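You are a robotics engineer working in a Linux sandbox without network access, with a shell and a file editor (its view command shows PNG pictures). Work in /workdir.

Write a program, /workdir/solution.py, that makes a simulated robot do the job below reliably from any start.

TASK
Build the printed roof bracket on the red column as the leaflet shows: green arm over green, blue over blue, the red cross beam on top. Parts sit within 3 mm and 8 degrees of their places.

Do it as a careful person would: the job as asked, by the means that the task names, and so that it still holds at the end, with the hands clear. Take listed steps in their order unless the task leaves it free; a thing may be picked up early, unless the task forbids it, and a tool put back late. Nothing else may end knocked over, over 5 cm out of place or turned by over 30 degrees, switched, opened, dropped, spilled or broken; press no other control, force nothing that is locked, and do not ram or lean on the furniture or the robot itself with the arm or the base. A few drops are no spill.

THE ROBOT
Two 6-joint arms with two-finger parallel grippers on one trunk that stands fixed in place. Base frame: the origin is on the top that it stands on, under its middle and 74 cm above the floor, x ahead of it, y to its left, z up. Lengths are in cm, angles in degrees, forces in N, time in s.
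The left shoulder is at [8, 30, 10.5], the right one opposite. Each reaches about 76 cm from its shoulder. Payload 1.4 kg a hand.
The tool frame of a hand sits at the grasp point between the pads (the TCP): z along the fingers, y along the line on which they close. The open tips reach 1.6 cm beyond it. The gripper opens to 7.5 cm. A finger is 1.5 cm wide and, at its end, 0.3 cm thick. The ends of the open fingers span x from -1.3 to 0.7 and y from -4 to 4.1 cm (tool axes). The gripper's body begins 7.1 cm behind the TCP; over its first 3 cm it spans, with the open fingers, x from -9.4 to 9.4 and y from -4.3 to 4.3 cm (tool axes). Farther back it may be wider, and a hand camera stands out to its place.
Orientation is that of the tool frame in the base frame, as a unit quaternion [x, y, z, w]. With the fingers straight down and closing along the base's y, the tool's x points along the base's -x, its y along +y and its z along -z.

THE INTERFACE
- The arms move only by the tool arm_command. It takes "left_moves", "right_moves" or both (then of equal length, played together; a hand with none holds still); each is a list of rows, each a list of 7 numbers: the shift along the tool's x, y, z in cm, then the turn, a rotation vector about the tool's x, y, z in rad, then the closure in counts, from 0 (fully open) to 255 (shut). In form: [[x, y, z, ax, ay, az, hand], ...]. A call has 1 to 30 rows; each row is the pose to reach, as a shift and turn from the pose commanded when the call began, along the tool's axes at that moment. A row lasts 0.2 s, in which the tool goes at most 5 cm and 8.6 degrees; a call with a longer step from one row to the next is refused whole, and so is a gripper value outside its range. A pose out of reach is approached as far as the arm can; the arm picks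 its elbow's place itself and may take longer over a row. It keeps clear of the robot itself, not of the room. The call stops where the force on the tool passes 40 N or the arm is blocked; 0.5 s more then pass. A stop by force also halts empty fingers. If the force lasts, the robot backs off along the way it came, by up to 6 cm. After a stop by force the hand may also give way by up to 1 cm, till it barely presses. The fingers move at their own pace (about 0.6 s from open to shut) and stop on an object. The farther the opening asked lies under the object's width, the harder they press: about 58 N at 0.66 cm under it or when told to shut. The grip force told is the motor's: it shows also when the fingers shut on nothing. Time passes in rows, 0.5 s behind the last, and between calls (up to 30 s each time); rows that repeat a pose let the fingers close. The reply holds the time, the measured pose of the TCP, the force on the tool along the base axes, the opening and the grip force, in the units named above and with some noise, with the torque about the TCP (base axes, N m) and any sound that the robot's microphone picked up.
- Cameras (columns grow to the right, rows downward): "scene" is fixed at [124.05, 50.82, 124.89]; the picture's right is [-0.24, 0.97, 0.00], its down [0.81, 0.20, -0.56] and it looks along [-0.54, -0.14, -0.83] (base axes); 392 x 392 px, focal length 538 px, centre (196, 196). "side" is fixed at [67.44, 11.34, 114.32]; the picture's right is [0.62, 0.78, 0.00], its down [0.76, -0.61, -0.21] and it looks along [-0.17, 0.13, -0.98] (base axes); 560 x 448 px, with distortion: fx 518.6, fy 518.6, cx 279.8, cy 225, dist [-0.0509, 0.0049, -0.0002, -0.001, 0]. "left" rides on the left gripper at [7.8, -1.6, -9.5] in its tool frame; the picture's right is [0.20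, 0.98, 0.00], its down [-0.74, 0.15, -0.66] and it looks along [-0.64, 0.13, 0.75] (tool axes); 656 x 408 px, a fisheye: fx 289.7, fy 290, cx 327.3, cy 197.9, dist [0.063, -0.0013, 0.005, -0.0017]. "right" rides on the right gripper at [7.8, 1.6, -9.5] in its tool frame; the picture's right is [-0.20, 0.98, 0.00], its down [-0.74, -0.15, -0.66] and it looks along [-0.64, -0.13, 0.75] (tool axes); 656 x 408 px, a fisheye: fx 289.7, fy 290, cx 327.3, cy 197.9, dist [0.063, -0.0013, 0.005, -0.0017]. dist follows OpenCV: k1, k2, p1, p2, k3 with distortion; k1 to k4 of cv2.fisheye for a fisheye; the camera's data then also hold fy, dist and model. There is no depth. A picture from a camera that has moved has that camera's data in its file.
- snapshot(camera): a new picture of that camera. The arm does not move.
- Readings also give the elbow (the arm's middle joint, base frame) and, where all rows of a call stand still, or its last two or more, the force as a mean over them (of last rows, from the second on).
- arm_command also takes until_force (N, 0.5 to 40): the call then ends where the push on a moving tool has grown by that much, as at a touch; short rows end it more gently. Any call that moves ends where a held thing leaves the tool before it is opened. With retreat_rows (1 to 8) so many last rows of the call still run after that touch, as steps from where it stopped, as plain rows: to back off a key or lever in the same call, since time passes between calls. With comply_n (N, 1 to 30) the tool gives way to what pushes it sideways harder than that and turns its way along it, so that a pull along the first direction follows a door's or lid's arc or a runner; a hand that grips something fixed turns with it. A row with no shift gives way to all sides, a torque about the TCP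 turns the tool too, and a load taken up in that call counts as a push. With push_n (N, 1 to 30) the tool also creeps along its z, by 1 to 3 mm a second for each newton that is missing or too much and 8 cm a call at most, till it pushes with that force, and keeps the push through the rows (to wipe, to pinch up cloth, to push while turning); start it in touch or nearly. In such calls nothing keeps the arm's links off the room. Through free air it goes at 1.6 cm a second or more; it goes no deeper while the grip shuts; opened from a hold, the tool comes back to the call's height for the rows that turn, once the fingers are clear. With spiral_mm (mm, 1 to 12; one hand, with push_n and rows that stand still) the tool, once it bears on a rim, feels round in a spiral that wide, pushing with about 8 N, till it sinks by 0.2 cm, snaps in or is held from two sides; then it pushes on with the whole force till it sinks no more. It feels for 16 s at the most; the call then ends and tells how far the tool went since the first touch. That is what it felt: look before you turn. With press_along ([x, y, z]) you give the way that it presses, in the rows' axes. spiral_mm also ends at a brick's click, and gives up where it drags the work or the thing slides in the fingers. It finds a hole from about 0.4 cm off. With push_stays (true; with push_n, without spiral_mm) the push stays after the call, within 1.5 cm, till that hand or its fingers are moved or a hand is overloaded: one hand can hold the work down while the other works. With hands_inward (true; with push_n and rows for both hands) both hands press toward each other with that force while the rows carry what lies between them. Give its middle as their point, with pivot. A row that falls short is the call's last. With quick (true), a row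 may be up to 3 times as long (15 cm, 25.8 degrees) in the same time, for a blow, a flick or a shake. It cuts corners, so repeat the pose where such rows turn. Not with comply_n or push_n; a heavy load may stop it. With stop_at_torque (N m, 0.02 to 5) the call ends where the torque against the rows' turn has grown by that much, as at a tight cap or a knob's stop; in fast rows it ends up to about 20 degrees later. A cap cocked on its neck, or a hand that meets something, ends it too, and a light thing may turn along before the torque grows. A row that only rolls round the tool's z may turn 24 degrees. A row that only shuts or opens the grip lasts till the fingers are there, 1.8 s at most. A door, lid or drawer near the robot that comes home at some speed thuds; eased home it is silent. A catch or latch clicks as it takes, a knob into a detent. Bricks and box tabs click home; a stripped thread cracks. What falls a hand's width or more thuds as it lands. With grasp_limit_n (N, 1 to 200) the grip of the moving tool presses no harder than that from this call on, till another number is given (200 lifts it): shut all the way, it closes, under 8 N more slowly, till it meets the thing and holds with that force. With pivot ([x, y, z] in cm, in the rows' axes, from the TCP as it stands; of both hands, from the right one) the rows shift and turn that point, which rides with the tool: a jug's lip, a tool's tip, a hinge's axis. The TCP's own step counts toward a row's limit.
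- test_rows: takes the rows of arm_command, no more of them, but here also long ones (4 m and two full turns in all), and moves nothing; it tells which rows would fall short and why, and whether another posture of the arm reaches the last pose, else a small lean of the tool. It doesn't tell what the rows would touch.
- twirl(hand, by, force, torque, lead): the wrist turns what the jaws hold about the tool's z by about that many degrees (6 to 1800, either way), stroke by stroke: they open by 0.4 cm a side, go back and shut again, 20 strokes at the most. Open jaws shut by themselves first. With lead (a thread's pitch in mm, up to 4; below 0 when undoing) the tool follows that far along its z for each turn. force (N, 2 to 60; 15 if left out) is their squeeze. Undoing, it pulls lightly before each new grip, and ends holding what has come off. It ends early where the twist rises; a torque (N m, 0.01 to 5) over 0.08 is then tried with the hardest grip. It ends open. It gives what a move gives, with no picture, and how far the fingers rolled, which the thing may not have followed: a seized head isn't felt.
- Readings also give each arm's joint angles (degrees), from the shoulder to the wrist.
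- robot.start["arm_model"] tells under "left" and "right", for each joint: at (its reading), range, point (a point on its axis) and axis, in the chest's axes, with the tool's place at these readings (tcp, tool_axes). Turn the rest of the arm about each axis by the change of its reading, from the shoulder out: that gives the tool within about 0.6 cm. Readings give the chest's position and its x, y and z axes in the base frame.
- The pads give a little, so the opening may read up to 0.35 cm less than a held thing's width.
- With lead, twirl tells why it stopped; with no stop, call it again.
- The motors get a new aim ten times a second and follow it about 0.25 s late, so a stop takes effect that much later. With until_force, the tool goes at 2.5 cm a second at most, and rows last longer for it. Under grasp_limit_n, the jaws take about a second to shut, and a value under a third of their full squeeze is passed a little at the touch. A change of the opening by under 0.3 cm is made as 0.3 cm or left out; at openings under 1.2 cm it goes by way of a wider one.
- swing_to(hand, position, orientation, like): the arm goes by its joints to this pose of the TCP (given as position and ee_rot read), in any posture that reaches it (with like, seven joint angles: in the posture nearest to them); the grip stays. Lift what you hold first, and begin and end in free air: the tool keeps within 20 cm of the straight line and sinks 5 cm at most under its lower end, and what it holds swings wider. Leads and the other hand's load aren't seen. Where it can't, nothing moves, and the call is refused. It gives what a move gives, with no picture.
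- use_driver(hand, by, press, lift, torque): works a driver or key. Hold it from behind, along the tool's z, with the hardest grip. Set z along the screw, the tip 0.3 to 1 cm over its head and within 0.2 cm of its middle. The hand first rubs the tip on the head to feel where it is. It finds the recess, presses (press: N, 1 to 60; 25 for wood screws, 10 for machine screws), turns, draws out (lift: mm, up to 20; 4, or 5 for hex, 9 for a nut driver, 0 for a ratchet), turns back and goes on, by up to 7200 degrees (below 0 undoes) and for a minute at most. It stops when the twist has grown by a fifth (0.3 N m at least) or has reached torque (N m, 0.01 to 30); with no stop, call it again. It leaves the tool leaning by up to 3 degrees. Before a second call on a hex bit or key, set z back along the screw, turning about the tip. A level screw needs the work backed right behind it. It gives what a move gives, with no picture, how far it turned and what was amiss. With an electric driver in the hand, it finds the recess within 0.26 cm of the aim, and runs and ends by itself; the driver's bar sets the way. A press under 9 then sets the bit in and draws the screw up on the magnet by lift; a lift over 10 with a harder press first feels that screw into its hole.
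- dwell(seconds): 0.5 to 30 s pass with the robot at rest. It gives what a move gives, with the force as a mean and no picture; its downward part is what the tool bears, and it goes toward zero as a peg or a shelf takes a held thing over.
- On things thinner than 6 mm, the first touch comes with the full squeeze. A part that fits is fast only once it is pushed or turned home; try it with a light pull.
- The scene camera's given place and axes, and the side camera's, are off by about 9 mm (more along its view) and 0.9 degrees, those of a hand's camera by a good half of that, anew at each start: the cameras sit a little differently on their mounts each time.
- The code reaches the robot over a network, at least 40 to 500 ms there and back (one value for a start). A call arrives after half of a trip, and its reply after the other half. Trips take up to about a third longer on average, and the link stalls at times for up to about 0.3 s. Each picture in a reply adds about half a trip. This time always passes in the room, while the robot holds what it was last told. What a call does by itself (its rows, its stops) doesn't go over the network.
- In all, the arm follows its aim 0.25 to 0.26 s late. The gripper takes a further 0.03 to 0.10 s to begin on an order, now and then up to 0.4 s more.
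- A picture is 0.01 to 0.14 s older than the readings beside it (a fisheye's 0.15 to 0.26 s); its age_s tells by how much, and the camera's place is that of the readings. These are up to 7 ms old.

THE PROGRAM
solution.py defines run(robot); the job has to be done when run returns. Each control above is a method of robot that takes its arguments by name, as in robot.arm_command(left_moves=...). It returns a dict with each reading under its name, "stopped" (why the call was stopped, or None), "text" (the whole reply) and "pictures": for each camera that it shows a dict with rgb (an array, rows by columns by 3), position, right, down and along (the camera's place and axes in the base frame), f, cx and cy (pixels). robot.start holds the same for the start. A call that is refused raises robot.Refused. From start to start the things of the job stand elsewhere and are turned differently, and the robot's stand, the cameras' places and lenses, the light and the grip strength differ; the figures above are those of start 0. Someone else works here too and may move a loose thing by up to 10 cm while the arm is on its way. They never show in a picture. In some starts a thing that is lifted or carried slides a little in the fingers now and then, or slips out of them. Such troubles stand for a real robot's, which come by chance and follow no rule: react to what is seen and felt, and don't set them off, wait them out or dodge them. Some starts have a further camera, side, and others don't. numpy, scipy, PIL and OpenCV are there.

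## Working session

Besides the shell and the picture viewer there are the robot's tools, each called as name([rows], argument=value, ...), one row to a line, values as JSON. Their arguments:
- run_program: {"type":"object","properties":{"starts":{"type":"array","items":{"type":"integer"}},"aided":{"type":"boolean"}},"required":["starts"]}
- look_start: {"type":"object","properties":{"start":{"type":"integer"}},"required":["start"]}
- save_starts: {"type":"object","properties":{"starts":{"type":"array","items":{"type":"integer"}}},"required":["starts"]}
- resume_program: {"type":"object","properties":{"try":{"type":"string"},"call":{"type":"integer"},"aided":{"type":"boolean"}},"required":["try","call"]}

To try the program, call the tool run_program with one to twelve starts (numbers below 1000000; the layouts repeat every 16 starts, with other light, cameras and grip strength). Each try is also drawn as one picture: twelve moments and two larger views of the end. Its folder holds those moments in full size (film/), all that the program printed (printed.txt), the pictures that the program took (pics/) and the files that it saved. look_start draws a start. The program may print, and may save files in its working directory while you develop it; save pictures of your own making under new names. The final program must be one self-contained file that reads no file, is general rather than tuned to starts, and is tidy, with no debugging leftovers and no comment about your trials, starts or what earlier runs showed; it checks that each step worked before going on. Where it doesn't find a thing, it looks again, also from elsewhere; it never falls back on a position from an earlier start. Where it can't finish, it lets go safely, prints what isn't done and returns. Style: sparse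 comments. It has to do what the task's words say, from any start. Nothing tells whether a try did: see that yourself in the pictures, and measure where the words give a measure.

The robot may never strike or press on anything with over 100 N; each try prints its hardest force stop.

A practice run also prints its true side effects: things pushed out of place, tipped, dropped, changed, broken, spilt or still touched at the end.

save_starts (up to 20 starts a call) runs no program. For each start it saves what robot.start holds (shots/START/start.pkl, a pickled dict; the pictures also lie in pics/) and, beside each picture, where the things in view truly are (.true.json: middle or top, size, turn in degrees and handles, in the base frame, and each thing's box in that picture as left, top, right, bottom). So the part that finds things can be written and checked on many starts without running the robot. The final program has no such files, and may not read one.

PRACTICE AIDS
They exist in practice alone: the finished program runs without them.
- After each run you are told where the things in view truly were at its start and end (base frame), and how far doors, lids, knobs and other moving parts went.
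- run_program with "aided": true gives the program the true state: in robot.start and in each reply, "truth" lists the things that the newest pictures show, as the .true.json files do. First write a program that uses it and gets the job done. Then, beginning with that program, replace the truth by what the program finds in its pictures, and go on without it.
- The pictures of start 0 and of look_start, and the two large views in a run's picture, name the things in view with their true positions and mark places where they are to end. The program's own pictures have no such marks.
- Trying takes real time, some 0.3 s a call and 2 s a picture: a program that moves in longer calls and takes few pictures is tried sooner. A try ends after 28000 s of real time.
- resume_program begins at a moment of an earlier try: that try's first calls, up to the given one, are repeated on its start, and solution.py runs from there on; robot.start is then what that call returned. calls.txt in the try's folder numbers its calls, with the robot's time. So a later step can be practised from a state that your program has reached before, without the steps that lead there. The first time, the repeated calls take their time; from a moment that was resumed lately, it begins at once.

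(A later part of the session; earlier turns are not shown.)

```bash
cd /workdir && cat s/c_scene.py
```

```text
# ---------------------------------------------------------------- what the robot knows

# Errors of the arm and its camera, estimated together with the poses of the parts.
STAND, OFFSETS, SAG, GRIP, DRIFT, MOUNT, BLUR = (slice(*s) for s in
                                                 ((0, 3), (3, 8), (8, 13), (13, 16), (16, 22), (22, 28), (28, 29)))
DOUBT = np.r_[1., np.array([1.5, 1.5, 2, 2, 3, 3, 3, 1, 1, 1, .7, .5]) * DEG, .25, .15, .25,
              [.1] * 3, [.15 * DEG] * 3, .35, .35, .7, [.35 * DEG] * 3, .2]
ERRORS = len(DOUBT)
Fit = namedtuple('Fit', 'errors poses cov expected matched bare')


def spread(T, shifts, turns):
    """The covariance of a pose whose doubts are given along the outer axes."""
    A = np.kron(np.eye(2), T[:3, :3].T)
    return A @ np.diag(np.r_[shifts, np.multiply(turns, DEG)] ** 2) @ A.T


def lying(T):
    return T, spread(T, (1.5, 1.5, .015), (.12, .12, 12))


def nearly(T, level):
    return T, spread(T, (.3, .3, .015), (.12, .12, 5)) if level else spread(T, (.2, .2, .2), (1.5, 1.5, 1.5))


def anyhow(T):
    return T, spread(T, (.5, .5, .5), (7, 7, 7))


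class Part:
    def __init__(self, kind, T):
        self.kind, self.T, self.shapes = kind, T, SHAPES[kind]
        self.place = None
        self.support = 0
        self.lead = 0

    def centre(self):
        return apply(self.T, self.shapes[0].centre[None])[0]

    def upright(self):
        return self.T[2, 2] > .99


def symmetries(kind):
    turns = QUARTER[::4 // FOLDS[kind]]
    return turns + [S @ shift(z=2) @ DOWN for S in turns] if kind == 'cross beam' else turns


def nearest_twin(kind, T, near):
    return max((T @ S for S in symmetries(kind)), key=lambda A: (A[:3, :3] * near[:3, :3]).sum())


def misfit(kind, T, goal):
    error = log(inv(goal) @ nearest_twin(kind, T, goal))
    return norm(error[:3]), norm(error[3:])


class Scene:
    """A Kalman filter over the arm's errors and the parts' poses, fed with outlines in the hand's pictures."""

    def __init__(self, hand, mount):
        self.hand, self.mount = hand, mount
        self.errors, self.cov = np.zeros(ERRORS), np.diag(DOUBT ** 2)
        self.parts, self.held = [], None
        self.leaflet, self.table = None, None
        self.dropped, self.last_seen = set(), {}
        self.last_q = None

    def stand(self, errors):
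        foot = shift(*FOOT[self.hand][:2])
        return foot @ exp(np.r_[0, 0, errors[STAND], 0]) @ inv(foot)

    def bend(self, q, errors):
        return np.concatenate([0 * q[..., :1], errors[OFFSETS] + errors[SAG] * gravity_load(self.hand, q)], -1)

    def links(self, q, errors=None):
        errors = self.errors if errors is None else errors
        frames = [self.stand(errors) @ T for T in links(self.hand, q + self.bend(q, errors))]
        return frames[:3] + [frames[3] @ shift(*errors[GRIP]) @ exp(errors[DRIFT])]

    def tool(self, q, errors=None):
        return self.links(q, errors)[3]

    def camera_mount(self, errors=None):
        return self.mount @ exp((self.errors if errors is None else errors)[MOUNT])

    def camera(self, q):
        return self.tool(q) @ self.camera_mount()

    def joints_for(self, T):
        """The readings at which the tool truly is at T, and how far they stay from the arm's limits."""
        errors = self.errors
        bent, excess = joints_for(self.hand, inv(self.stand(errors)) @ T @ inv(shift(*errors[GRIP]) @ exp(errors[DRIFT])))
        q = bent - self.bend(bent - self.bend(bent, errors), errors)
        slack = np.minimum(q - LOWEST, HIGHEST - q).min(-1)
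        return q, np.minimum(np.minimum(slack, q[..., 2] - STRAIGHT - 3 * DEG), np.where(excess < 0, np.inf, -1))

    def sensitivity(self, q, errors):
        back = inv(self.tool(q, errors))
        return np.array([log(back @ self.tool(q, errors + 1e-5 * e)) for e in np.eye(ERRORS)]).T / 1e-5

    def uncertainty(self, q):
        J = self.sensitivity(q, self.errors)[:3]
        return np.sqrt(np.trace(J @ self.cov[:ERRORS, :ERRORS] @ J.T))

    def of_kind(self, kind):
        return [p for p in self.parts if p.kind == kind]

    def loose(self):
        return [p for p in self.parts if p.place is None and p.kind != 'base' and p is not self.held]

    def slot(self, part):
        first = ERRORS + 6 * self.parts.index(part)
        return slice(first, first + 6)

    def reset(self, part, T, cov):
        if part not in self.parts:
            self.parts.append(part)
            self.cov = np.pad(self.cov, (0, 6))
        s = self.slot(part)
        self.cov[s], self.cov[:, s] = 0, 0
        part.T, self.cov[s, s] = T, cov

    def loosen(self, part, shifts, turns):
        s = self.slot(part)
        self.cov[s, s] += spread(part.T, shifts, turns)

    def tie(self, part, anchor, relative, shifts, turns):
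        """Takes in that the part sits on the anchor as it should, within the given play."""
        H = np.zeros((6, len(self.cov)))
        H[:, self.slot(part)], H[:, self.slot(anchor)] = np.eye(6), -adjoint(inv(relative))
        gain = self.cov @ H.T @ inv(H @ self.cov @ H.T + spread(np.eye(4), shifts, turns))
        x = -gain @ log(inv(anchor.T @ relative) @ part.T)
        self.errors, self.cov = self.errors + x[:ERRORS], self.cov - gain @ H @ self.cov
        self.cov = (self.cov + self.cov.T) / 2
        for p in self.parts:
            p.T = p.T @ exp(x[self.slot(p)])

    def fixed(self, part):
        """Whether the part is in the hand or in the bracket, and so can't just have been moved away."""
        return part is self.held or part.place is not None or (
            part.kind == 'base' and any(p.place is not None for p in self.parts))

    def missing(self):
        return [kind for kind in SHAPES if len(self.of_kind(kind)) < COUNT[kind]]

    def surplus(self, kind):
        return len(self.of_kind(kind)) > COUNT[kind]

    def forget(self, part, hint=True):
        if hint:
            self.last_seen[part.kind] = part.T[:3, 3]
        self.cov = np.delete(np.delete(self.cov, self.slot(part), 0), self.slot(part), 1)
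        self.parts.remove(part)
        if part is self.held:
            self.held = None

    def take(self, part, q):
        """The fingers centre the part and square it up."""
        T = inv(self.tool(q)) @ part.T
        axis = T[:3, np.abs(T[1, :3]).argmax()]
        skew = np.cross(axis * np.sign(axis[1]), (0, 1, 0))
        T = exp(np.r_[0, 0, 0, skew]) @ T
        peg = np.sign(inv(T)[0, 3]) * (part.shapes[0].high[0] - PEG_INSET)
        T[1, 3] -= T[1] @ ((peg, 0, 1.2, 1) if 'arm' in part.kind else (0, 0, 0, 1))
        more = 1 + 10 * norm(skew)
        self.reset(part, T, spread(T, (.1 * more, .03 * more, .1 * more), (.6 + 40 * abs(skew[0]), 1.5 * more, .6)))
        self.held, part.place = part, None

    def wander(self, q):
        """The arm's remaining error is much the same in like postures, and new in others."""
        keep = 0. if self.last_q is None else np.exp(-norm(q - self.last_q) / (40 * DEG))
        self.errors[DRIFT] *= keep
        self.cov[DRIFT] *= keep
        self.cov[:, DRIFT] *= keep
        self.cov[DRIFT, DRIFT] += np.diag((1.03 - keep ** 2) * DOUBT[DRIFT] ** 2)
        self.last_q = q

    def bodies(self, q, gap, errors=None, poses=None):
        """All that the camera may see, in its frame."""
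        from_tool = inv(self.camera_mount(errors))
        from_table = from_tool @ inv(self.tool(q, errors))
        bodies = [Body(shape, (from_tool if p is self.held else from_table) @ (poses[p] if poses else p.T), p)
                  for p in self.parts for shape in p.shapes]
        bodies += [Body(shape, from_tool @ shift(y=side * gap / 2), 'finger') for side, shape in FINGERS.items()]
        bodies.append(Body(PALM, from_tool, None))
        return bodies if self.leaflet is None else bodies + [Body(LEAFLET, from_table @ self.leaflet, None)]

    def fit(self, view, q, gap, fresh, skip, earlier=None):
        """Fits the picture. Parts in `fresh` start from a pose and covariance of their own."""
        cov, means = self.cov.copy(), {p: p.T for p in self.parts}
        for part, (T, own) in fresh.items():
            s = self.slot(part)
            cov[s], cov[:, s] = 0, 0
            means[part], cov[s, s] = T, own
        prior, x, doubt = inv(cov), np.zeros(len(cov)), cov
        if earlier:
            x[:ERRORS] = earlier.errors - self.errors
            doubt = cov.copy()
            doubt[:ERRORS], doubt[:, :ERRORS] = 0, 0
            doubt[:ERRORS, :ERRORS] = earlier.cov[:ERRORS, :ERRORS] + cov[:ERRORS, :ERRORS] / 25
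            for part in set(earlier.poses).intersection(self.parts).difference(fresh):
                x[self.slot(part)] = log(inv(means[part]) @ earlier.poses[part])
        arm = np.zeros((6, len(x)))
        arm[:, :ERRORS] = adjoint(inv(self.camera_mount())) @ self.sensitivity(q, self.errors + x[:ERRORS])
        needed, widest = {}, np.inf
        for limit in (40, 20, 10, 5, 2.5, 2, 1.5):
            if limit > 2 * widest:
                continue
            errors = self.errors + x[:ERRORS]
            poses = {p: means[p] @ exp(x[self.slot(p)]) for p in self.parts}
            bodies = self.bodies(q, gap, errors, poses)
            which = [i for i, b in enumerate(bodies) if b.part is not None and b.part not in skip]
            edges, colours = view.outline(bodies, which) if which else (None, [])
            if not len(colours):
                return Fit(errors, poses, cov, {}, {}, {})
            P = edges.rays * edges.depths[:, None]
            pull = edges.normals * (view.f / edges.depths)[:, None]
            J, reach, weight = np.zeros((len(P), len(x))), np.zeros(len(P)), np.zeros(len(P))
            for i in np.unique(edges.body):
                part, mine = bodies[i].part, edges.body == i
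                moves = np.zeros_like(arm) if part == 'finger' or part is self.held else -arm
                moves[:, MOUNT] -= np.eye(6)
                if part != 'finger':
                    moves[:, self.slot(part)] = adjoint(bodies[i].T)
                rows = np.c_[pull[mine], np.cross(P[mine], pull[mine])]
                J[mine] = rows @ moves
                if i not in needed:
                    variance = ((rows @ (moves @ doubt @ moves.T)) * rows).sum(1).max()
                    needed[i] = np.clip(3 * np.sqrt(variance), 2.5, 14 if part in fresh and part is not self.held else 40)
                reach[mine] = min(limit, needed[i])
                weight[mine] = min(1, 40 / mine.sum())
            widest = max(needed.values())
            J[:, BLUR] = 1
            if reach.max() > 4:
                offset, found = view.rough_border(edges, colours, reach)
            else:
                offset, found = view.fine_border(edges, colours, reach.max())
            miss = errors[BLUR] - offset - J @ x
            for _ in range(5):
                trust = found * weight / (1 + ((miss + J @ x) / np.maximum(.5, .3 * reach)) ** 2) / (reach / 3) ** 2
                trust[1:] *= .4 * ~found[0]
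                information = prior + J.T @ (J * trust.sum(0)[:, None])
                x = -np.linalg.solve(information, J.T @ (trust * miss).sum(0))
        good = (found & (np.abs(miss + J @ x) < 1)).any(0)
        wood = view.across(view.labels, edges, -np.maximum(3, .6 * view.f / edges.depths)[:, None])[:, 0] == WOOD
        owners = [bodies[i].part for i in edges.body]
        counts = [{p: int(sum(f for o, f in zip(owners, flags) if o is p)) for p in set(owners)}
                  for flags in (np.ones(len(P)), good, wood)]
        return Fit(self.errors + x[:ERRORS], {p: means[p] @ exp(x[self.slot(p)]) for p in self.parts},
                   inv(information), *counts)

    def observe(self, view, q, gap, fresh=None, fingers=False, search=True):
        """Takes in a picture; returns for each part the share and number of its edge samples that fit."""
        self.wander(q)
        fresh, skip = dict(fresh or {}), set() if fingers else {'finger'}
        fit = self.fit(view, q, gap, fresh, skip)
        fit = self.follow_strays(view, q, gap, fit, fresh, skip)
        for _ in range(2 if search else 0):
            new = self.find_new(view, q, gap, fit, skip)
            if not new:
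                break
            fresh.update({p: lying(p.T) for p in new})
            fit = self.fit(view, q, gap, fresh, skip, fit)
            fit = self.weigh_rivals(view, q, gap, fit, fresh, skip, new)
            wrong = [p for p in new if share(fit, p) < .55 or fit.expected.get(p, 0) < 15]
            fresh.update({p: lying(fit.poses[p]) for p in new})
            outdated = [p for p in self.parts if p not in new and not self.fixed(p) and any(
                n.kind == p.kind and (distance(fit.poses[n], fit.poses[p]) < 2 or (COUNT[p.kind] == 1 and p in skip))
                for n in new if n not in wrong)]
            for part in wrong + outdated:
                self.forget(part, hint=False)
                fresh.pop(part, None)
            fit = self.fit(view, q, gap, fresh, skip, fit)
            if len(wrong) == len(new):
                break
        fit = self.weigh_rivals(view, q, gap, fit, fresh, skip, [p for p in self.parts if p.support])
        self.errors, self.cov = fit.errors, fit.cov
        for part in self.parts:
            part.T = fit.poses[part]
            part.support += fit.matched.get(part, 0)
        return {p: (0. if p in skip else share(fit, p), fit.expected.get(p, 99 * (p in skip))) for p in self.parts}

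    def follow_strays(self, view, q, gap, fit, fresh, skip):
        """Parts that don't fit may have shifted a little; else they are left out, or are gone."""
        strays = [p for p in self.parts if fit.expected.get(p, 0) >= 15 and share(fit, p) < (.72 if p is self.held else .45)]
        if all(p.place is None for p in strays):
            strays = [p for p in strays if p.kind != 'base' or not self.fixed(p)]
        if not strays:
            return fit
        trial = {p: self.slid(p.T) if p is self.held else lying(p.T) if p.upright() and p.T[2, 3] < .3 else anyhow(p.T)
                 for p in strays}
        other = self.fit(view, q, gap, {**fresh, **trial}, skip, fit)
        for part in strays:
            if share(other, part) > np.clip(share(fit, part) + .25, .6, .88) and other.expected[part] >= 25:
                fresh[part] = other.poses[part], trial[part][1]
            elif not self.fixed(part) and (fit.bare[part] > .65 * fit.expected[part] or self.surplus(part.kind)):
                self.forget(part)
                fresh.pop(part, None)
            elif share(fit, part) < .33:
                skip.add(part)
        return self.fit(view, q, gap, fresh, skip, fit)

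    @staticmethod
    def slid(T):
        return T, spread(T, (.6, .06, .6), (2, 10, 2))

    def find_new(self, view, q, gap, fit, skip):
        camera = self.tool(q, fit.errors) @ self.camera_mount(fit.errors)
        foot = FOOT[self.hand][:2]
        bodies = [b for b in self.bodies(q, gap, fit.errors, fit.poses)
                  if b.part not in skip or b.part == 'finger' or self.fixed(b.part)]

        def in_reach(p):
            return norm(p[:2] - foot) < 86 and p[0] > -12

        top = TopView(view, camera, bodies, camera[:2, 3], min(70, 3 * camera[2, 3] + 10))
        new = [Part(kind, T) for kind, T in top.find(in_reach)
               if kind not in self.dropped and sum(map(self.fixed, self.of_kind(kind))) < COUNT[kind]]
        for part in new:
            self.reset(part, *lying(part.T))
        return new

    def weigh_rivals(self, view, q, gap, fit, fresh, skip, parts):
        """A block looks much the same after a quarter turn; each picture votes on which turn it has."""
        blocks = [p for p in parts if p.kind == 'block' and fit.expected.get(p, 0) >= 15 and (p.lead < 60 or share(fit, p) < .8)]
        if not blocks:
            return fit
        trials = [{p: nearly(fit.poses[p] @ Q, p.upright() and not self.fixed(p)) for p in blocks} for Q in QUARTER[:2]]
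        now, then = (self.fit(view, q, gap, {**fresh, **trial}, skip, fit) for trial in trials)
        for part in blocks:
            if max(share(now, part), share(then, part)) > .6:
                part.lead = min(80, part.lead + np.clip(merit(now, part) - merit(then, part), -30, 30))
        turned = [p for p in blocks if p.lead < 0]
        for part in turned:
            fresh[part], part.lead = (then.poses[part], trials[1][part][1]), -part.lead
        return self.fit(view, q, gap, fresh, skip, fit) if turned else fit

    def adopt(self, kind, poses, looks):
        """Takes in a part at that one of the poses whose outline suits the pictures best, if any does."""
        part, distinct, results = Part(kind, np.eye(4)), [], []
        for T in poses:
            if all(misfit(kind, T, other)[1] > 15 * DEG for other in distinct):
                distinct.append(T)
        others = set(self.parts) | {'finger'}
        self.reset(part, *anyhow(part.T))
        for T in distinct[:8]:
            own, fits = spread(T, (.15, .15, .15), (5, 5, 5)), []
            for look in looks * 2:
                fits.append(self.fit(*look, {part: (T, own + spread(T, (.07, .07, .07), (1, 1, 1)))}, others))
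                T, own = fits[-1].poses[part], fits[-1].cov[self.slot(part), self.slot(part)]
            fits = fits[len(looks):]
            results.append((sum(merit(f, part) for f in fits), np.mean([share(f, part) for f in fits]), T))
        _, fitting, T = max(results, key=lambda result: result[0], default=(0, 0, None))
        if fitting < .55:
            self.forget(part, hint=False)
            return False
        part.T = T = nearest_twin(kind, T, np.eye(4))
        self.reset(part, *(lying(levelled(T)) if part.upright() and T[2, 3] < .3 else anyhow(T)))
        for look in looks:
            self.observe(*look, search=False)
        return True


class Map:
    """The table top and the leaflet, from pictures taken all round."""
    CELL, HALF = .5, 170

    def __init__(self, scene, views):
        self.centre = FOOT[scene.hand][:2] + (15, 0)
        self.views = [(view, inv(scene.camera(q))) for view, q in views]
        wood = self.votes(0, lambda v: np.where(v.labels == WOOD, 1., -.6 * np.isin(v.labels, (GREY, OTHER))))
        top = wood > .1
        for part in scene.parts:
            corners = self.cells(apply(part.T, part.shapes[0].corners))
            top |= grow(cv2.fillConvexPoly(np.zeros(top.shape, np.uint8), cv2.convexHull(corners), 1), 6)
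        inner = ~grow(grow(~grow(top, 2), 2), 4)
        _, index, stats, _ = cv2.connectedComponentsWithStats(inner.astype(np.uint8))
        homes = [index[y, x] for p in scene.parts for x, y in self.cells(p.T[None, :3, 3]) if index[y, x]]
        self.room = cv2.distanceTransform(np.isin(index, homes).astype(np.uint8), cv2.DIST_L2, 5) * self.CELL

    def cells(self, points):
        return np.clip(np.round((points[..., :2] - self.centre) / self.CELL) + self.HALF, 0, 2 * self.HALF).astype(np.int32)

    def lookup(self, layer, points):
        cells = self.cells(points)
        return layer[cells[..., 1], cells[..., 0]]

    def votes(self, z, opinion):
        points, total, count = grid(self.centre, self.HALF, z, self.CELL), 0, 1
        for view, to_camera in self.views:
            P = apply(to_camera, points)
            seen = (view.sample(view.valid, P) > 0) & (view.sample(view.labels, P) != DARK)
            total, count = total + seen * view.sample(opinion(view).astype(np.float32), P), count + seen
        return total / count

    def find_leaflet(self):
        def paper(view):
            return np.where(view.white, 1., -1.5 * (view.labels == WOOD))

        along = np.r_[-20.5, np.arange(-18, 19, 4), 20.5, -21.5, 21.5, -24, 24]
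        weights = np.r_[2, np.ones(10), 2, -2, -2, -1, -1]
        rows = [(apply(LEAFLET_LEAN, box(along, [0], [s])), weights) for s in (.8, 7, 14, 21, 28)]
        rows += [(box(along[:12], [y], [0]), -np.ones(12)) for y in (-.6, -2)]
        layers = [self.votes(points[0, 2], paper) for points, _ in rows]
        top = (self.room > 0).astype(np.uint8)
        outline = cv2.fillConvexPoly(top, cv2.convexHull(cv2.findNonZero(top)), 1)
        best, score = shift(*self.centre), 0
        for span, step, sweep, angle in ((66, 2, 180, 6), (2.5, .5, 6, 1.5), (.6, .2, 1.5, .5)):
            moves, score = np.arange(-span, span + .01, step), -np.inf
            offsets = box(moves, moves, [0])[:, None]
            for T in best @ turn(Z, np.arange(-sweep, sweep + .01, angle) * DEG):
                total = sum(self.lookup(layer, apply(T, points) + offsets) @ w for layer, (points, w) in zip(layers, rows))
                total *= self.lookup(outline, apply(T, box((-15, 15), (0, 14), [0])) + offsets).min(1)
                if total.max() > score:
                    score, best = total.max(), shift(*offsets[total.argmax(), 0]) @ T
        return best, score


class Lookout:
    """The fixed camera, which shows when a part has left its place."""

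    def __init__(self, picture, parts):
        self.gain, self.to_camera, self.margin = white_balance(picture), inv(camera_pose(picture)), 3
        view, middle = View(picture, self.gain), shift(*np.mean([p.centre() for p in parts], 0))
        marks = [(cv2.distanceTransform((view.labels != shape.colour).astype(np.uint8), cv2.DIST_L2, 5),
                  apply(p.T, shape.points[::5])) for p in parts for shape in p.shapes]
        for step in (1.5, .6, .25, .1):
            x, y, yaw, depth = (np.indices((7,) * 4).reshape(4, -1) - 3) * step
            trials = shift(z=2 * depth) @ self.to_camera @ middle @ shift(x, y) @ turn(Z, yaw * DEG) @ inv(middle)
            misses = sum(np.minimum(view.sample(away, apply(trials, points), True), 4).mean(1) for away, points in marks)
            self.to_camera = trials[misses.argmin()]

    def gone(self, picture, parts):
        """The parts in whose place the bare table shows. Each alarm makes it less touchy."""
        view = View(picture, self.gain)
        bare = (~grow(view.labels != WOOD, self.margin)).astype(np.uint8)
        gone = [p for p in parts if view.sample(bare, apply(self.to_camera @ p.T, p.shapes[0].points)).mean() > .15]
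        self.margin += bool(gone)
        return gone


def share(fit, part):
    return fit.matched.get(part, 0) / max(1, fit.expected.get(part, 0))


def merit(fit, part):
    return 2 * fit.matched.get(part, 0) - fit.expected.get(part, 0)
```

```bash
cd /workdir && cat s/a_geometry.py; cat w/fin2.py w/rel.py
```

```text
"""Builds the printed roof bracket on the column with one arm and its hand camera.

Lengths are in cm, angles in radians, poses are 4 x 4 matrices. The table top is z = 0.
"""
import itertools
from collections import Counter, namedtuple

import cv2
import numpy as np
from scipy.sparse.csgraph import dijkstra
from scipy.spatial import ConvexHull
from scipy.spatial.transform import Rotation

DEG = np.pi / 180
X, Y, Z = 0, 1, 2
norm = np.linalg.norm


class Setback(Exception):
    """A step didn't work out and has to be planned anew."""


class Lost(Setback):
    """A part doesn't show where it was."""

    def __init__(self, part):
        super().__init__(f'the {part.kind} does not show where it was')
        self.part = part


class Jammed(Setback):
    """A part doesn't sink into its place."""


class Awkward(Setback):
    def __init__(self, part):
        super().__init__(f'the {part.kind} cannot be put there as it is held')


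class Stuck(Exception):
    """The job can't be finished."""


# ---------------------------------------------------------------- poses

def shift(x=0., y=0., z=0.):
    T = np.tile(np.eye(4), np.broadcast(x, y, z).shape + (1, 1))
    T[..., 0, 3], T[..., 1, 3], T[..., 2, 3] = x, y, z
    return T


def turn(axis, angle):
    T = np.tile(np.eye(4), np.shape(angle) + (1, 1))
    i, j = (axis + 1) % 3, (axis + 2) % 3
    T[..., i, i] = T[..., j, j] = np.cos(angle)
    T[..., j, i] = np.sin(angle)
    T[..., i, j] = -T[..., j, i]
    return T


def pose(rotation, position):
    T = shift(*position)
    T[..., :3, :3] = rotation
    return T


def inv(T):
    return np.linalg.inv(T)


def exp(twist):
    return pose(Rotation.from_rotvec(twist[..., 3:]).as_matrix(), twist[..., :3].T)


def log(T):
    return np.concatenate([T[..., :3, 3], Rotation.from_matrix(T[..., :3, :3]).as_rotvec()], -1)


def adjoint(T):
    R = T[:3, :3]
    return np.block([[R, np.cross(T[:3, 3], R.T).T], [np.zeros((3, 3)), R]])


def apply(T, points):
    return points @ np.swapaxes(T[..., :3, :3], -1, -2) + T[..., None, :3, 3]


def unit(v):
    return v / (norm(v, axis=-1, keepdims=True) + 1e-12)


def heading(T):
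    return np.arctan2(T[1, 0], T[0, 0])


def distance(A, B):
    return norm(A[..., :3, 3] - B[..., :3, 3], axis=-1)


# ---------------------------------------------------------------- the arm

FOOT = {'left': np.array([6., 30., 10.5]), 'right': np.array([6., -30., 10.5])}
UPPER, FORE, FORE_RISE, WRIST = 26.403, 24.497, 6.002, 7.401
STRAIGHT = np.arctan2(FORE_RISE, FORE)
DOWN = turn(Y, np.pi)
FLANGE = shift(-4.4, 0, -16.63) @ DOWN
LOWEST = np.array([-148, -88, 2, -88, -88, -118]) * DEG
HIGHEST = np.array([148, 118, 175, 88, 88, 118]) * DEG


def links(hand, q):
    upper = shift(*FOOT[hand]) @ turn(Z, q[..., 0]) @ shift(2) @ turn(Y, q[..., 1])
    fore = upper @ shift(z=UPPER) @ turn(Y, q[..., 2] - np.pi / 2)
    wrist = fore @ shift(FORE, 0, FORE_RISE) @ turn(Y, q[..., 3] - np.pi / 2)
    tool = wrist @ shift(z=-WRIST) @ turn(X, q[..., 4]) @ turn(Z, q[..., 5]) @ FLANGE
    return upper, fore, wrist, tool


def joints_for(hand, T):
    """Joint angles for tool poses, and how far (cm) each lies beyond the stretched arm."""
    T = T @ inv(FLANGE)
    w = T[..., :3, 3] - FOOT[hand]
    swivel = np.arctan2(w[..., 1], w[..., 0])
    M = turn(Z, -swivel) @ T
    pitch = np.arctan2(M[..., 0, 2], M[..., 2, 2])
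    r = np.hypot(w[..., 0], w[..., 1]) - 2 + WRIST * np.sin(pitch)
    z = w[..., 2] + WRIST * np.cos(pitch)
    fore = np.hypot(FORE, FORE_RISE)
    bend = np.arccos(np.clip((r * r + z * z - UPPER ** 2 - fore ** 2) / (2 * UPPER * fore), -1, 1))
    shoulder = np.arctan2(r, z) - np.arctan2(fore * np.sin(bend), UPPER + fore * np.cos(bend))
    elbow = bend + STRAIGHT
    q = [swivel, shoulder, elbow, pitch + np.pi - shoulder - elbow,
         -np.arcsin(np.clip(M[..., 1, 2], -1, 1)), np.arctan2(M[..., 1, 0], M[..., 1, 1])]
    return np.stack(q, -1), np.hypot(r, z) - UPPER - fore


def gravity_load(hand, q):
    """The weight's torque on joints 2 to 6, each in parts of its usual size."""
    upper, fore, wrist, tool = links(hand, q)
    grip = tool @ shift(-4.4, 0, -9)
    roll = wrist @ shift(z=-WRIST)
    masses = [(1.4, upper @ shift(z=UPPER / 2)), (1., fore @ shift(FORE / 2, 0, 3)), (.47, wrist), (.4, roll),
              (.5, grip), (.1, tool @ shift(6, 0, -9))]
    axes = [(upper, Y, 0, 50), (fore, Y, 1, 50), (wrist, Y, 3, 10), (roll, X, 4, 5), (grip, Z, 5, 2)]
    return np.stack([sum(m * np.cross(A[..., :3, k], T[..., :3, 3] - A[..., :3, 3])[..., 2] for m, T in masses[first:])
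                     / usual for A, k, first, usual in axes], -1)


def read_pose(reply, hand):
    return pose(Rotation.from_quat(reply[hand + '_ee_rot']).as_matrix(), reply[hand + '_position'])


def read_joints(reply, hand):
    """The joint readings, made finer with the reading of the tool's place."""
    a, side = np.array(reply[hand + '_joint angles'], float), 1 if hand == 'right' else -1
    q = np.array([side * a[0], a[1], a[3], a[4], -side * (a[5] - 90), -side * a[6]]) * DEG
    p = links(hand, q + np.vstack([np.zeros(6), 1e-5 * np.eye(6)]))[3][:, :3, 3]
    J = (p[1:] - p[0]).T / 1e-5
    return q + J.T @ np.linalg.solve(J @ J.T + 200 * np.eye(3), np.array(reply[hand + '_position']) - p[0])


# ---------------------------------------------------------------- shapes

OTHER, RED, ORANGE, YELLOW, GREEN, BLUE, GREY, DARK, WOOD = range(9)


class Shape:
    """A union of convex pieces, with samples along its edges."""

    def __init__(self, colour, pieces, step=.12):
        self.colour, self.pieces, self.step = colour, pieces, step
        planes, samples = [], []
        for v in pieces:
            hull = ConvexHull(v)
            eq = hull.equations
            planes.append(eq[np.unique(eq.round(4) + 0., axis=0, return_index=True)[1]])
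            for f, k in np.ndindex(*hull.neighbors.shape):
                g = hull.neighbors[f, k]
                if g > f and eq[f, :3] @ eq[g, :3] < .9999:
                    a, b = v[np.delete(hull.simplices[f], k)]
                    n = max(1, int(norm(b - a) / step))
                    along = a + (np.arange(n)[:, None] + .5) / n * (b - a)
                    samples.append(np.c_[along, np.tile(np.r_[unit(b - a), eq[f, :3], eq[g, :3]], (n, 1))])
        self.planes = np.vstack(planes)
        self.first = np.cumsum([0] + [len(p) for p in planes])[:-1]
        self.corners = np.vstack(pieces)
        self.bounds = np.array([[v.min(0) for v in pieces], [v.max(0) for v in pieces]])
        s = np.vstack(samples)
        across = .02 * unit(s[:, 6:9] - s[:, 9:])
        s = s[(self.distance(s[:, :3] + across) > 1e-4) & (self.distance(s[:, :3] - across) > 1e-4)]
        self.points, self.tangents, self.faces1, self.faces2 = np.split(s, 4, axis=1)
        self.low, self.high = self.corners.min(0), self.corners.max(0)
        self.centre = (self.low + self.high) / 2
        self.radius = norm(self.corners - self.centre, axis=1).max()

    def distance(self, points):
        """A lower bound of each point's distance, negative inside."""
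        planes = np.maximum.reduceat(points @ self.planes[:, :3].T + self.planes[:, 3], self.first, axis=1)
        boxes = norm(points[:, None] - np.clip(points[:, None], *self.bounds), axis=2)
        return np.where(planes > 0, np.maximum(planes, boxes), planes).min(1)

    def cast(self, origin, rays):
        depth = np.full(len(rays), np.inf)
        w = self.centre - origin
        near = np.flatnonzero(w @ w - (rays @ w) ** 2 < self.radius ** 2)
        if len(near):
            slope = rays[near] @ self.planes[:, :3].T
            slope[np.abs(slope) < 1e-9] = 1e-9
            t = -(self.planes[:, :3] @ origin + self.planes[:, 3]) / slope
            enter = np.maximum.reduceat(np.where(slope < 0, t, -np.inf), self.first, axis=1)
            leave = np.minimum.reduceat(np.where(slope > 0, t, np.inf), self.first, axis=1)
            depth[near] = np.where((enter < leave) & (enter > 0), enter, np.inf).min(1)
        return depth


def box(xs, ys, zs):
    return np.array(list(itertools.product(xs, ys, zs)), float)


def tiers(*levels, x=0.):
    return np.vstack([box((x - half, x + half), (-half, half), [z]) for half, z in levels])


def discs(*levels, sides=32):
    angles = np.arange(sides) * 2 * np.pi / sides
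    return np.vstack([np.c_[r * np.cos(angles), r * np.sin(angles), np.full(sides, z)] for r, z in levels])


def bar(profile, half):
    return np.array([[x, y, z] for x, z in profile for y in (-half, half)], float)


def around(piece, quarters):
    return [apply(turn(Z, k * np.pi / 2), piece) for k in quarters]


PEG_INSET = 1.4


def arm_shape(colour, half):
    end = [(half - 1.85, 0), (half - .48, .52), (half, 1.29), (half, 2.41)]
    if colour == GREEN:
        notch, middle = [(.95, 0), (.95, 2.26), (1.1, 2.41)], (0, 1.2)
    else:
        notch, middle = [(1.1, 0), (.95, .15), (.95, 2.41)], (1.2, 2.41)
    peg = tiers((.4, 2.41), (.4, 3.), (.3, 3.1), x=half - PEG_INSET)
    return Shape(colour, around(bar(notch + end, .9), (0, 2)) + around(peg, (0, 2))
                 + [box((-.95, .95), (-.9, .9), middle)])


CAP_EAR = np.vstack([box((.94, 2.8), (.94, 2.8), (1.8, 2.8)), box((1.14, 2.8), (1.14, 2.8), [3.])])
BLOCK_WALL = bar([(.94, 1.21), (1.5, 1.21), (1.5, 2.1), (1.1, 2.1), (.94, 1.94)], 1.5)
SHAPES = {
    'base': [Shape(GREY, [tiers((7, 0), (7, 2.), (6.8, 2.2)), discs((2.9, 2.2), (2.4, 2.7), sides=16)]),
             Shape(RED, [discs((2.19, 2.7), (2.19, 7.2)), tiers((.8, 7.2), (.8, 8.13), (.68, 8.25))])],
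    'cap': [Shape(ORANGE, [tiers((2.1, 0), (2.8, 1.22), (2.8, 1.8))] + around(CAP_EAR, range(4)))],
    'block': [Shape(YELLOW, [tiers((1.03, 0), (1.5, .83), (1.5, 1.21))] + around(BLOCK_WALL, (1, 3)))],
    'short green arm': [arm_shape(GREEN, 6.2)],
    'short blue arm': [arm_shape(BLUE, 6.2)],
    'long green arm': [arm_shape(GREEN, 10.2)],
    'long blue arm': [arm_shape(BLUE, 10.2)],
    'cross beam': [Shape(RED, around(box((-10.8, 10.8), (-.87, .87), (0, 2)), (0, 1)))],
}
COUNT = {kind: 8 if kind == 'block' else 1 for kind in SHAPES}
FOLDS = {kind: 4 if kind in ('base', 'cap', 'cross beam') else 2 for kind in SHAPES}

# The leaflet's steps: what goes where on the base, how deep it sinks in, and on which earlier places it rests.
Place = namedtuple('Place', 'kind pose depth supports')
QUARTER = [turn(Z, k * np.pi / 2) for k in range(4)]
PLACES = ([Place('cap', shift(z=7.2), 1.05, ()),
           Place('short green arm', shift(z=9.), 1.2, (0,)),
           Place('short blue arm', QUARTER[1] @ shift(z=9.), 2.4, (0, 1))]
          + [Place('block', QUARTER[k] @ shift(4.8, 0, 11.4), .7, (1 + k % 2,)) for k in range(4)]
          + [Place('long green arm', shift(z=12.6), .9, (3, 4, 5, 6)),
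             Place('long blue arm', QUARTER[1] @ shift(z=12.6), 2.4, (4, 6, 7))]
          + [Place('block', QUARTER[k] @ shift(8.8, 0, 15.), .7, (7 + k % 2,)) for k in range(4)]
          + [Place('cross beam', shift(z=16.2), .9, (9, 10, 11, 12))])

# The leaflet leans back from its lower edge, which runs along its x.
LEAFLET_LEAN = turn(X, -27 * DEG)
LEAFLET = Shape(GREY, [apply(LEAFLET_LEAN, box((-21, 21), (0, .3), (0, 30.2))), box((-21, 21), (0, 19.3), (0, .5)),
                       np.vstack([box((-16, 16), (0, 19.3), [0]), box((-16, 16), [13.5], [26.5])])], step=2)

# A finger by its sections in the tool frame: z, front x, back x, inner y, outer y in front, outer y behind.
FINGER_SECTIONS = np.array([[1.6, .54, -.5, -.08, .19, .19], [1.45, .52, -.76, -.07, .28, .28],
                            [0, .43, -2.31, .01, .55, .5], [-2, .52, -4.05, .12, 1.08, .9],
                            [-4.3, .5, -6.13, .25, 2.1, 1.6]])


def finger_shape(side):
    rings = [np.array([[front, side * inner, z], [back, side * inner, z], [front, side * a, z], [back, side * b, z]])
             for z, front, back, inner, a, b in FINGER_SECTIONS]
    return Shape(DARK, [np.vstack(pair) for pair in zip(rings, rings[1:])])


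FINGERS = {side: finger_shape(side) for side in (-1, 1)}
PALM = Shape(OTHER, [box((-9.8, 1.2), (-6.8, 6.8), (-8, -3.7))], step=2)


def tilts(kind, angles):
    """Poses of a part on the table, tilted by each of the angles (in degrees) in each way that differs."""
    shape = SHAPES[kind][0]
    poses = [turn(axis, angle * DEG) @ shift(*-shape.centre) for angle in angles for axis in (X, Y)
             if (axis == X or (kind == 'block' and angle % 180)) and (kind != 'cross beam' or angle < 20)]
    return [shift(z=-apply(T, shape.corners)[:, 2].min()) @ T for T in poses]


def levelled(T):
    return shift(*T[:2, 3]) @ turn(Z, heading(T))
# true end errors (mm; deg) of each part against the nearest ideal place on the true base (aided runs)
from show import *
for d in sorted(sum([glob.glob('/workdir/runs/'+a.replace('/','_start')+'*') for a in sys.argv[1:]],[])):
    st,LOG,ST,leaf,h=load_run(d.split('/')[-1]);things={}
    for l in [l for l in LOG if l[0]=='snapshot'][-3:]:
        for x in l[2].get('truth') or []: things[(x['name'],tuple(np.round(np.array(x['centre'])/1.5)) if 'bearing' in x['name'] else 0)]=x
    b=things['column base',0];out=[]
    sg=things['short green arm',0];yaw=b['yaw']+90*round((sg['yaw']-b['yaw'])/90);B=shift(*b['centre'][:2])@turn(Z,yaw*DEG)
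    for p in PLACES:
        T=B@p.pose;c=apply(T,SHAPES[p.kind][0].centre[None])[0]
        t=min((x for x in things.values() if NAME.get(x['name'],x['name'])==p.kind),key=lambda x:norm(x['centre']-c));per=360/FOLDS[p.kind]
        out.append((10*norm(t['centre']-c),abs((t['yaw']-heading(T)/DEG+per/2)%per-per/2)))
    o=np.array(out);print(d.split('/')[-1],' '.join('%.1f'%x for x in o[:,0]),'| max %.1f mm %.0f deg'%tuple(o.max(0)))
# believed minus true position of the held part relative to the base, at each picture near the base (mm; radial, tangential, z, yaw)
from show import *
for run in sys.argv[1:]:
    R=load_run(run.replace('/','_start'));st,LOG,ST,leaf,h=R;out=[]
    for n,q,gap,err,parts in ST:
        held=[p for p in parts if p[3]];base=[p for p in parts if p[0]=='base']
        tr=LOG[n-1][2].get('truth')
        if not held or not base or not tr: continue
        sc,q,gap=scene_at(R,n);k=held[0][0];T=sc.tool(q)@held[0][1];B=base[0][1]
        c=apply(T,SHAPES[k][0].centre[None])[0]
        if norm(c[:2]-B[:2,3])>11: continue
        t=[x for x in tr if NAME.get(x['name'],x['name'])==k];tb=[x for x in tr if x['name']=='column base']
        if not t or not tb: continue
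        t=min(t,key=lambda x:norm(np.array(x['centre'])-c));tb=tb[0]
        th=heading(B)-tb['yaw']*DEG;th=(th+np.pi/4)%(np.pi/2)-np.pi/4
        d=np.array(t['centre'])-[*tb['centre'][:2],0];d=turn(Z,th)[:3,:3]@d
        e=(c-B[:3,3]*(1,1,0))-d;a=np.arctan2(*(B[:2,3]-FOOT[h][:2])[::-1]);e=turn(Z,-a)[:3,:3]@e
        y=(heading(T)-th-t['yaw']*DEG+np.pi/4)%(np.pi/2)-np.pi/4
        out.append('%d %s z%.1f [%.1f %.1f %.1f] y%.1f'%(n,''.join(w[0] for w in k.split()[:2]).upper(),T[2,3],*(10*e),y/DEG))
    print(run,' | '.join(out))
```

```bash
cd /workdir && ls runs | tail -30; ls runs/025_start50; cd w; python fin2.py 024 025; cat show.py | head -60
```

```text
019_start25
019_start30
020_start25
020_start30
021_start25
022_start25
022_start30
023_start34
023_start37
023_start40
023_start41
023_start46
024_start38
024_start40
024_start41
024_start42
024_start43
024_start44
024_start47
024_start51
025_start44
025_start45
025_start48
025_start49
025_start50
025_start52
025_start53
025_start54
025_start55
025_start56
calls.txt
dev.txt
film
film.png
log.pkl
pics
printed.txt
solution.py
024_start38 1.0 1.1 1.1 0.6 1.3 0.6 1.0 0.5 0.5 1.3 1.7 1.7 0.6 1.4 | max 1.7 mm 1 deg
024_start40 0.0 1.1 0.5 0.9 0.9 0.6 0.9 1.1 0.5 1.6 0.8 0.9 0.8 0.0 | max 1.6 mm 1 deg
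024_start41 0.0 0.5 0.5 0.9 0.9 0.6 0.6 1.1 1.1 1.6 1.6 1.7 1.7 1.0 | max 1.7 mm 1 deg
024_start42 0.0 1.1 1.1 0.8 1.1 1.1 0.7 1.5 1.1 1.7 1.4 1.3 0.6 1.4 | max 1.7 mm 0 deg
024_start43 0.0 0.5 0.5 0.8 1.1 1.1 0.8 1.1 1.1 1.7 1.2 1.4 1.3 1.0 | max 1.7 mm 0 deg
024_start44 1.0 1.1 1.1 1.3 1.9 2.0 1.3 2.1 2.1 2.7 2.7 2.5 1.6 275.5 | max 275.5 mm 89 deg
024_start47 0.0 0.5 0.5 0.7 1.4 0.8 1.1 0.5 0.5 0.8 0.8 0.6 0.6 0.0 | max 1.4 mm 1 deg
024_start51 1.0 1.1 1.1 2.2 1.4 1.1 0.9 2.1 2.3 2.6 2.1 0.8 1.8 2.0 | max 2.6 mm 1 deg
025_start44 0.0 1.1 1.1 1.3 1.0 1.3 0.9 1.5 1.5 1.7 1.0 1.6 0.8 1.0 | max 1.7 mm 0 deg
025_start45 1.0 1.1 1.5 0.7 1.4 1.6 0.7 1.1 1.1 0.8 1.5 2.8 2.4 1.4 | max 2.8 mm 1 deg
025_start48 0.0 1.1 0.5 0.9 0.6 1.1 0.6 1.1 0.5 0.8 1.2 1.4 0.6 1.0 | max 1.4 mm 0 deg
025_start49 0.0 1.1 1.1 1.4 1.4 1.1 1.7 1.1 1.1 2.0 0.8 1.3 1.5 1.4 | max 2.0 mm 0 deg
025_start50 0.0 1.1 1.1 0.5 1.1 1.1 1.5 1.1 1.1 0.9 1.3 1.5 1.9 2.0 | max 2.0 mm 1 deg
025_start52 1.0 1.5 1.1 1.4 1.8 1.6 1.3 2.3 2.3 2.6 1.8 2.0 2.0 1.4 | max 2.6 mm 1 deg
025_start53 0.0 1.1 1.1 0.8 0.8 1.0 0.8 1.1 1.5 1.3 1.4 1.8 0.6 1.0 | max 1.8 mm 1 deg
025_start54 0.0 0.5 0.5 1.8 0.6 0.6 1.4 1.1 1.1 2.8 1.3 0.8 2.2 1.0 | max 2.8 mm 1 deg
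025_start55 0.0 0.5 0.5 0.8 0.8 0.8 1.5 1.1 0.5 1.8 0.9 0.6 1.4 1.0 | max 1.8 mm 1 deg
025_start56 1.0 1.1 1.1 1.3 1.4 1.1 2.1 1.5 1.1 3.0 1.9 1.7 0.6 1.0 | max 3.0 mm 1 deg
# show.py RUN [-s scale] [-c x0,y0,x1,y1] [-n] idx... : pictures at the given log lengths with the believed outlines
from load import *
import argparse
def load_run(run):
    d=glob.glob(f'/workdir/runs/{run}*')[0] if not os.path.isdir(f'/workdir/runs/{run}') else f'/workdir/runs/{run}'
    return pickle.load(open(d+'/log.pkl','rb'))
def picture(LOG,n,hand):
    p=dict(LOG[n-1][2]['pictures'][hand]);p['rgb']=cv2.imdecode(p['rgb'],1);return p
def gain_of(LOG,hand):
    n=next(i for i,l in enumerate(LOG) if l[0]=='snapshot');return white_balance(picture(LOG,n+1,hand))
def scene_at(R,n,before=False):
    st,LOG,ST,leaf,h=R
    S=[s for s in ST if s[0]<=n-before][-1]
    sc=Scene(h,inv(read_pose(st,h))@camera_pose(st['pictures'][h]));sc.leaflet=leaf;sc.errors=S[3].copy()
    for k,T,place,held in S[4]:
        p=Part(k,T);p.place=place;sc.reset(p,T,spread(T,(.1,.1,.1),(1,1,1)))
        if held: sc.held=p
    r=[l[2] for l in LOG[:n] if isinstance(l[2],dict) and h+'_position' in l[2]][-1]
    return sc,read_joints(r,h),r[h+'_finger_gap']
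if __name__=='__main__':
    a=argparse.ArgumentParser();a.add_argument('run');a.add_argument('idx',nargs='+',type=int);a.add_argument('-s',type=float,default=1.)
    a.add_argument('-c',default=None);a.add_argument('-n',action='store_true');a.add_argument('-k',type=int,default=2);a=a.parse_args()
    R=load_run(a.run);g=gain_of(R[1],R[4]);ims=[]
    for n in a.idx:
        sc,q,gap=scene_at(R,n);v=View(picture(R[1],n,R[4]),g)
        im=cv2.resize(np.clip(v.image,0,255).astype(np.uint8)[:,:,::-1],None,fx=a.s,fy=a.s,interpolation=cv2.INTER_CUBIC) if a.n else overlay(v,sc,q,gap,a.s)
        if a.c: x0,y0,x1,y1=[int(int(x)*a.s) for x in a.c.split(',')];im=im[y0:y1,x0:x1]
        im=np.ascontiguousarray(im);cv2.putText(im,str(n),(4,16),0,.5,(255,255,0),1);ims.append(im)
    sheet(ims,min(a.k,len(ims)))
```

```bash
cd /workdir && cat s/z_dev.py; sed -n 255,310p s/g_job.py
```

```text
# ---------------------------------------------------------------- DEV
import pickle, time, traceback
np.set_printoptions(precision=2, suppress=True, linewidth=190)
_LOG, _TXT, _T = [], open('dev.txt', 'w'), [0.]
def dev(*a):
    print('%4d %6.1f' % (len(_LOG), _T[0]), *a, file=_TXT, flush=True)
class _Rec:
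    def __init__(s, robot):
        s.r, s.start, s.Refused = robot, robot.start, robot.Refused
    def __getattr__(s, name):
        def call(**kw):
            try:
                r = getattr(s.r, name)(**kw)
            except s.r.Refused as e:
                _LOG.append((name, kw, e.args)); dev('REFUSED', name, e); raise
            _T[0] = r.get('time_s', _T[0])
            k = dict(r)
            if k.get('pictures'):
                k['pictures'] = {c: {**p, 'rgb': cv2.imencode('.png', p['rgb'])[1]} for c, p in k['pictures'].items()}
            _LOG.append((name, kw, k))
            if r.get('stopped') or r.get('sound') or r.get('sounds'): dev('STOPPED', r.get('stopped'), r.get('sound'), r.get('sounds'))
            return r
        return call
def _wrap(cls, name, before=None, after=None):
    f = getattr(cls, name)
    def g(self, *a, **k):
        if before: before(self, *a, **k)
        r = f(self, *a, **k)
        if after: after(self, r, *a, **k)
        return r
    setattr(cls, name, g)
def _mm(e): return '[%s]' % ' '.join('%.1f' % x for x in e / np.array([.1, .1, .1, DEG, DEG, DEG]))
def _short(k): return 'P' if k == 'base' else ''.join(w[0] for w in k.split()[:2]).upper()
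_STATES = []
def _looked(s, r, **k):
    sc = s.scene
    _STATES.append((len(_LOG), s.arm.q, s.arm.gap, sc.errors.copy(), [(p.kind, p.T, p.place, p is sc.held) for p in sc.parts]))
    odd = ['%s%s:%.2f/%d' % (_short(p.kind), '' if p.place is None else p.place, *v) for p, v in s.seen.items() if v[1] >= 15 and v[0] < .7]
    h = sc.held
    dev('  look n=%d' % len(sc.parts), 'held %.2f/%d %s' % (*s.seen[h], _mm(log(h.T @ inv(getattr(s, '_held0', h.T))))) if h else '', *odd)
def _fault(s, p):
    n = s.nominal(p.place)
    return _mm(log(inv(n) @ nearest_twin(p.kind, p.T, n)))
def _filled(s, r, i):
    if i in s.built():
        p = s.built()[i]
        dev('PLACED', i, p.kind, _fault(s, p), 'goal', _mm(log(inv(s.nominal(i)) @ s.goal(i))), s.seen.get(p))
def _picked(s, r, part, *a):
    s._held0 = part.T; dev('  gap', s.arm.gap)
_wrap(Handler, 'look', after=_looked)
_wrap(Handler, 'pick', lambda s, p, g, *a: dev('PICK', *a, p.kind, p.T[:3, 3], 'grasp', g[:3, 3], 'lean %.0f' % (np.arcsin(-(p.T @ g)[2, 0]) / DEG), s.scene.joints_for(p.T @ g)[0] // DEG), _picked)
_wrap(Handler, 'bring', lambda s, goal, *a, **k: dev('PUT', goal()[:3, 3], 'tilt %.0f' % (np.arccos(min(1, goal()[2, 2])) / DEG)))
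_wrap(Handler, 'glide', after=lambda s, r, T, *a, **k: dev('    glide', _mm(np.r_[(s.tool() - T)[:3, 3], log(s.tool() @ inv(T))[3:]])))
_wrap(Handler, 'home_in', after=lambda s, r, T, *a: dev('    home %.2f' % (10 * r), _mm(np.r_[(s.tool() - T)[:3, 3], log(s.tool() @ inv(T))[3:]])))
_wrap(Arm, 'travel', after=lambda s, r, legs: dev('    travel', len(legs), 'free %.1f' % min(f.min() for q, f in legs), (s.q - s.wanted) / DEG))
_wrap(Handler, 'tipped', after=lambda s, r: dev('    tipped %.2f' % r))
_wrap(Handler, 'wiggle', after=lambda s, r, f: dev('WIGGLE', s.scene.held.kind, _mm(np.r_[(s.tool() @ s.scene.held.T - f)[:3, 3], 0, 0, 0])))
_wrap(Handler, 'drag', lambda s, p, c, pull: dev('DRAG', p.kind, p.T[:3, 3], 'r %.1f' % norm(p.T[:2, 3] - FOOT[s.arm.hand][:2]), pull, s.scene.joints_for(c)[0] // DEG, 'yaw %.0f' % ((heading(p.T) - np.arctan2(pull[1], pull[0])) / DEG % 180)))
_wrap(Handler, 'sweep', lambda s, p, g, T, E, st: dev('SWEEP', 'arc %.0f slope %.0f' % (heading(inv(T) @ E) / DEG, np.arccos(min(1, T[2, 2])) / DEG), p.kind, p.T[:3, 3], 'r %.1f' % norm(p.T[:2, 3] - FOOT[s.arm.hand][:2]), st, s.scene.joints_for(T @ g)[0] // DEG), lambda s, r, p, *a: dev('SWEPT', p in s.scene.parts, s.seen.get(p), p.T[:3, 3], 'r %.1f' % norm(p.T[:2, 3] - FOOT[s.arm.hand][:2])))
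_wrap(Scene, 'adopt', after=lambda s, r, kind, *a: dev('ADOPT', r, kind, s.parts[-1].centre(), 'up', s.parts[-1].T[2, :3]))
_wrap(Handler, 'expect', after=lambda s, r, p, T: dev('EXPECT', p.kind, p in s.scene.parts, s.seen.get(p), p.centre() - T[:3, 3]))
_wrap(Lookout, 'gone', after=lambda s, r, *a: r and dev('GONE', *[(p.kind, p.centre()) for p in r]))
_wrap(Scene, 'weigh_rivals', after=lambda s, r, v, q, g, fit, *a: [dev('FLIP', p.T[:3, 3], p.place, p.lead) for p in s.parts if misfit(p.kind, r.poses[p], fit.poses[p])[1] > 1 and len(_LOG) > 31])
_wrap(Builder, 'search', lambda s: dev('SEARCH', s.scene.missing()))
_wrap(Builder, 'audit', after=lambda s, r: dev('AUDIT', *['%d%s' % (p.place, _fault(s, p)) for p in s.faults()]))
_wrap(Builder, 'fill', after=_filled)
_wrap(Builder, '__init__', after=lambda s, r, *a: globals().update(_B=s))
_wrap(Setback, '__init__', lambda s, *a: dev('SETBACK', *a))
_run = run
def run(robot):
    t = time.process_time(), time.time()
    try:
        _run(_Rec(robot))
    except BaseException:
        dev(traceback.format_exc()); print(traceback.format_exc()[-400:])
    finally:
        print('calls', len(_LOG), 'looks', len(_STATES), 'sim %.0f cpu %.0f real %.0f' % (_T[0], time.process_time() - t[0], time.time() - t[1]))
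        pickle.dump((robot.start, _LOG, _STATES, _B.scene.leaflet, _B.arm.hand), open('log.pkl', 'wb'))
        if _B.scene.of_kind('base'):
            for i, p in sorted(_B.built().items()): dev('END', i, p.kind, _fault(_B, p))
    def course(self, part, stick, grasps):
        """Where a series of sweeps leaves the part, until it can be taken; empty if there is no such series."""
        out, still = (part.centre() - FOOT[self.arm.hand]) * (1, 1, 0), np.zeros(3)
        havens = [turn(Z, angle * DEG)[:3, :3] @ unit(out) * r - out for angle in range(-42, 43, 6) for r in (40, 46, 52, 57)]
        havens = np.array([move for move in havens if self.grips(part, move) > 2] or [-out])
        paths, visited = [[still]], []
        while paths and len(visited) < 30:
            path = paths.pop(np.argmin([3 * len(path) + norm(havens - path[-1], axis=1).min() for path in paths]))
            here = path[-1]
            if self.grips(part, here) > 2:
                return list(part.centre() + path)[1:]
            if all(norm(here - move) > 2.5 for move in visited):
                visited.append(here)
                strokes = {tuple(move) for moves, *_ in self.sweeps(part, stick, grasps, here) for move in moves[:0:-4]}
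                paths += [path + [here + stroke] for stroke in strokes]
        return []

    def toward(self, part, stick, grasps, target):
        """The sweeps that bring the part much nearer to the target: merit, grasp, the stick's first and last pose, move."""
        options, wanted = [], target - part.centre()
        for path, poses, k, comfort in self.sweeps(part, stick, grasps):
            misses = norm(path - wanted, axis=1)
            if misses.min() < .6 * norm(wanted):
                options.append((.5 * comfort - misses.min(), k, poses[0], poses[misses.argmin() + 2], path[misses.argmin()]))
        return options

    def rake(self, part):
        """Takes a long part by its end, and sweeps this one to where it can be taken."""
        scene = self.scene
        sticks = [p for p in scene.loose() if p is not part and p.shapes[0].high[0] > 10 and p.upright()]
        for stick in sorted(sticks, key=lambda p: p.kind != 'cross beam') if self.grips(part) < 2 else ():
            (holds, grasps), (poses, merits) = self.picks(stick), GRASPS[stick.kind]
            ends = np.flatnonzero((holds > NEVER) & (poses[:, 0, 3] < -7) & (poses[:, 0, 2] > 0))
            turned, ends = (twins(stick.kind)[:, None] @ poses[ends]).reshape(-1, 4, 4), np.tile(ends, FOLDS[stick.kind])
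            course = self.course(part, stick, turned) if len(ends) else []
            if course:
                break
        else:
            return False
        _, best = max((merit + (holds + merits)[ends[k]], ends[k]) for merit, k, *_ in self.toward(part, stick, turned, course[0]))
        self.handled[part] += 1
        self.pick(stick, grasps[best])
        for target in course:
            grasps = twins(stick.kind) @ inv(stick.T)
            options = self.toward(part, stick, grasps, target)
            if not options or scene.missing():
                break
            _, k, *stroke = max(options, key=lambda option: option[0])
            self.sweep(part, grasps[k], *stroke)
            part = min(scene.of_kind(part.kind), key=lambda p: distance(p.T, part.T), default=part)
        self.lane = next(iter(self.lanes(part)), None)
        return True

    def pulls(self, part, solids, space):
        """Ways to draw the part nearer under the fingers: their merit, the tool's pose, the pull and the postures."""
        scene, room = self.scene, self.room
```

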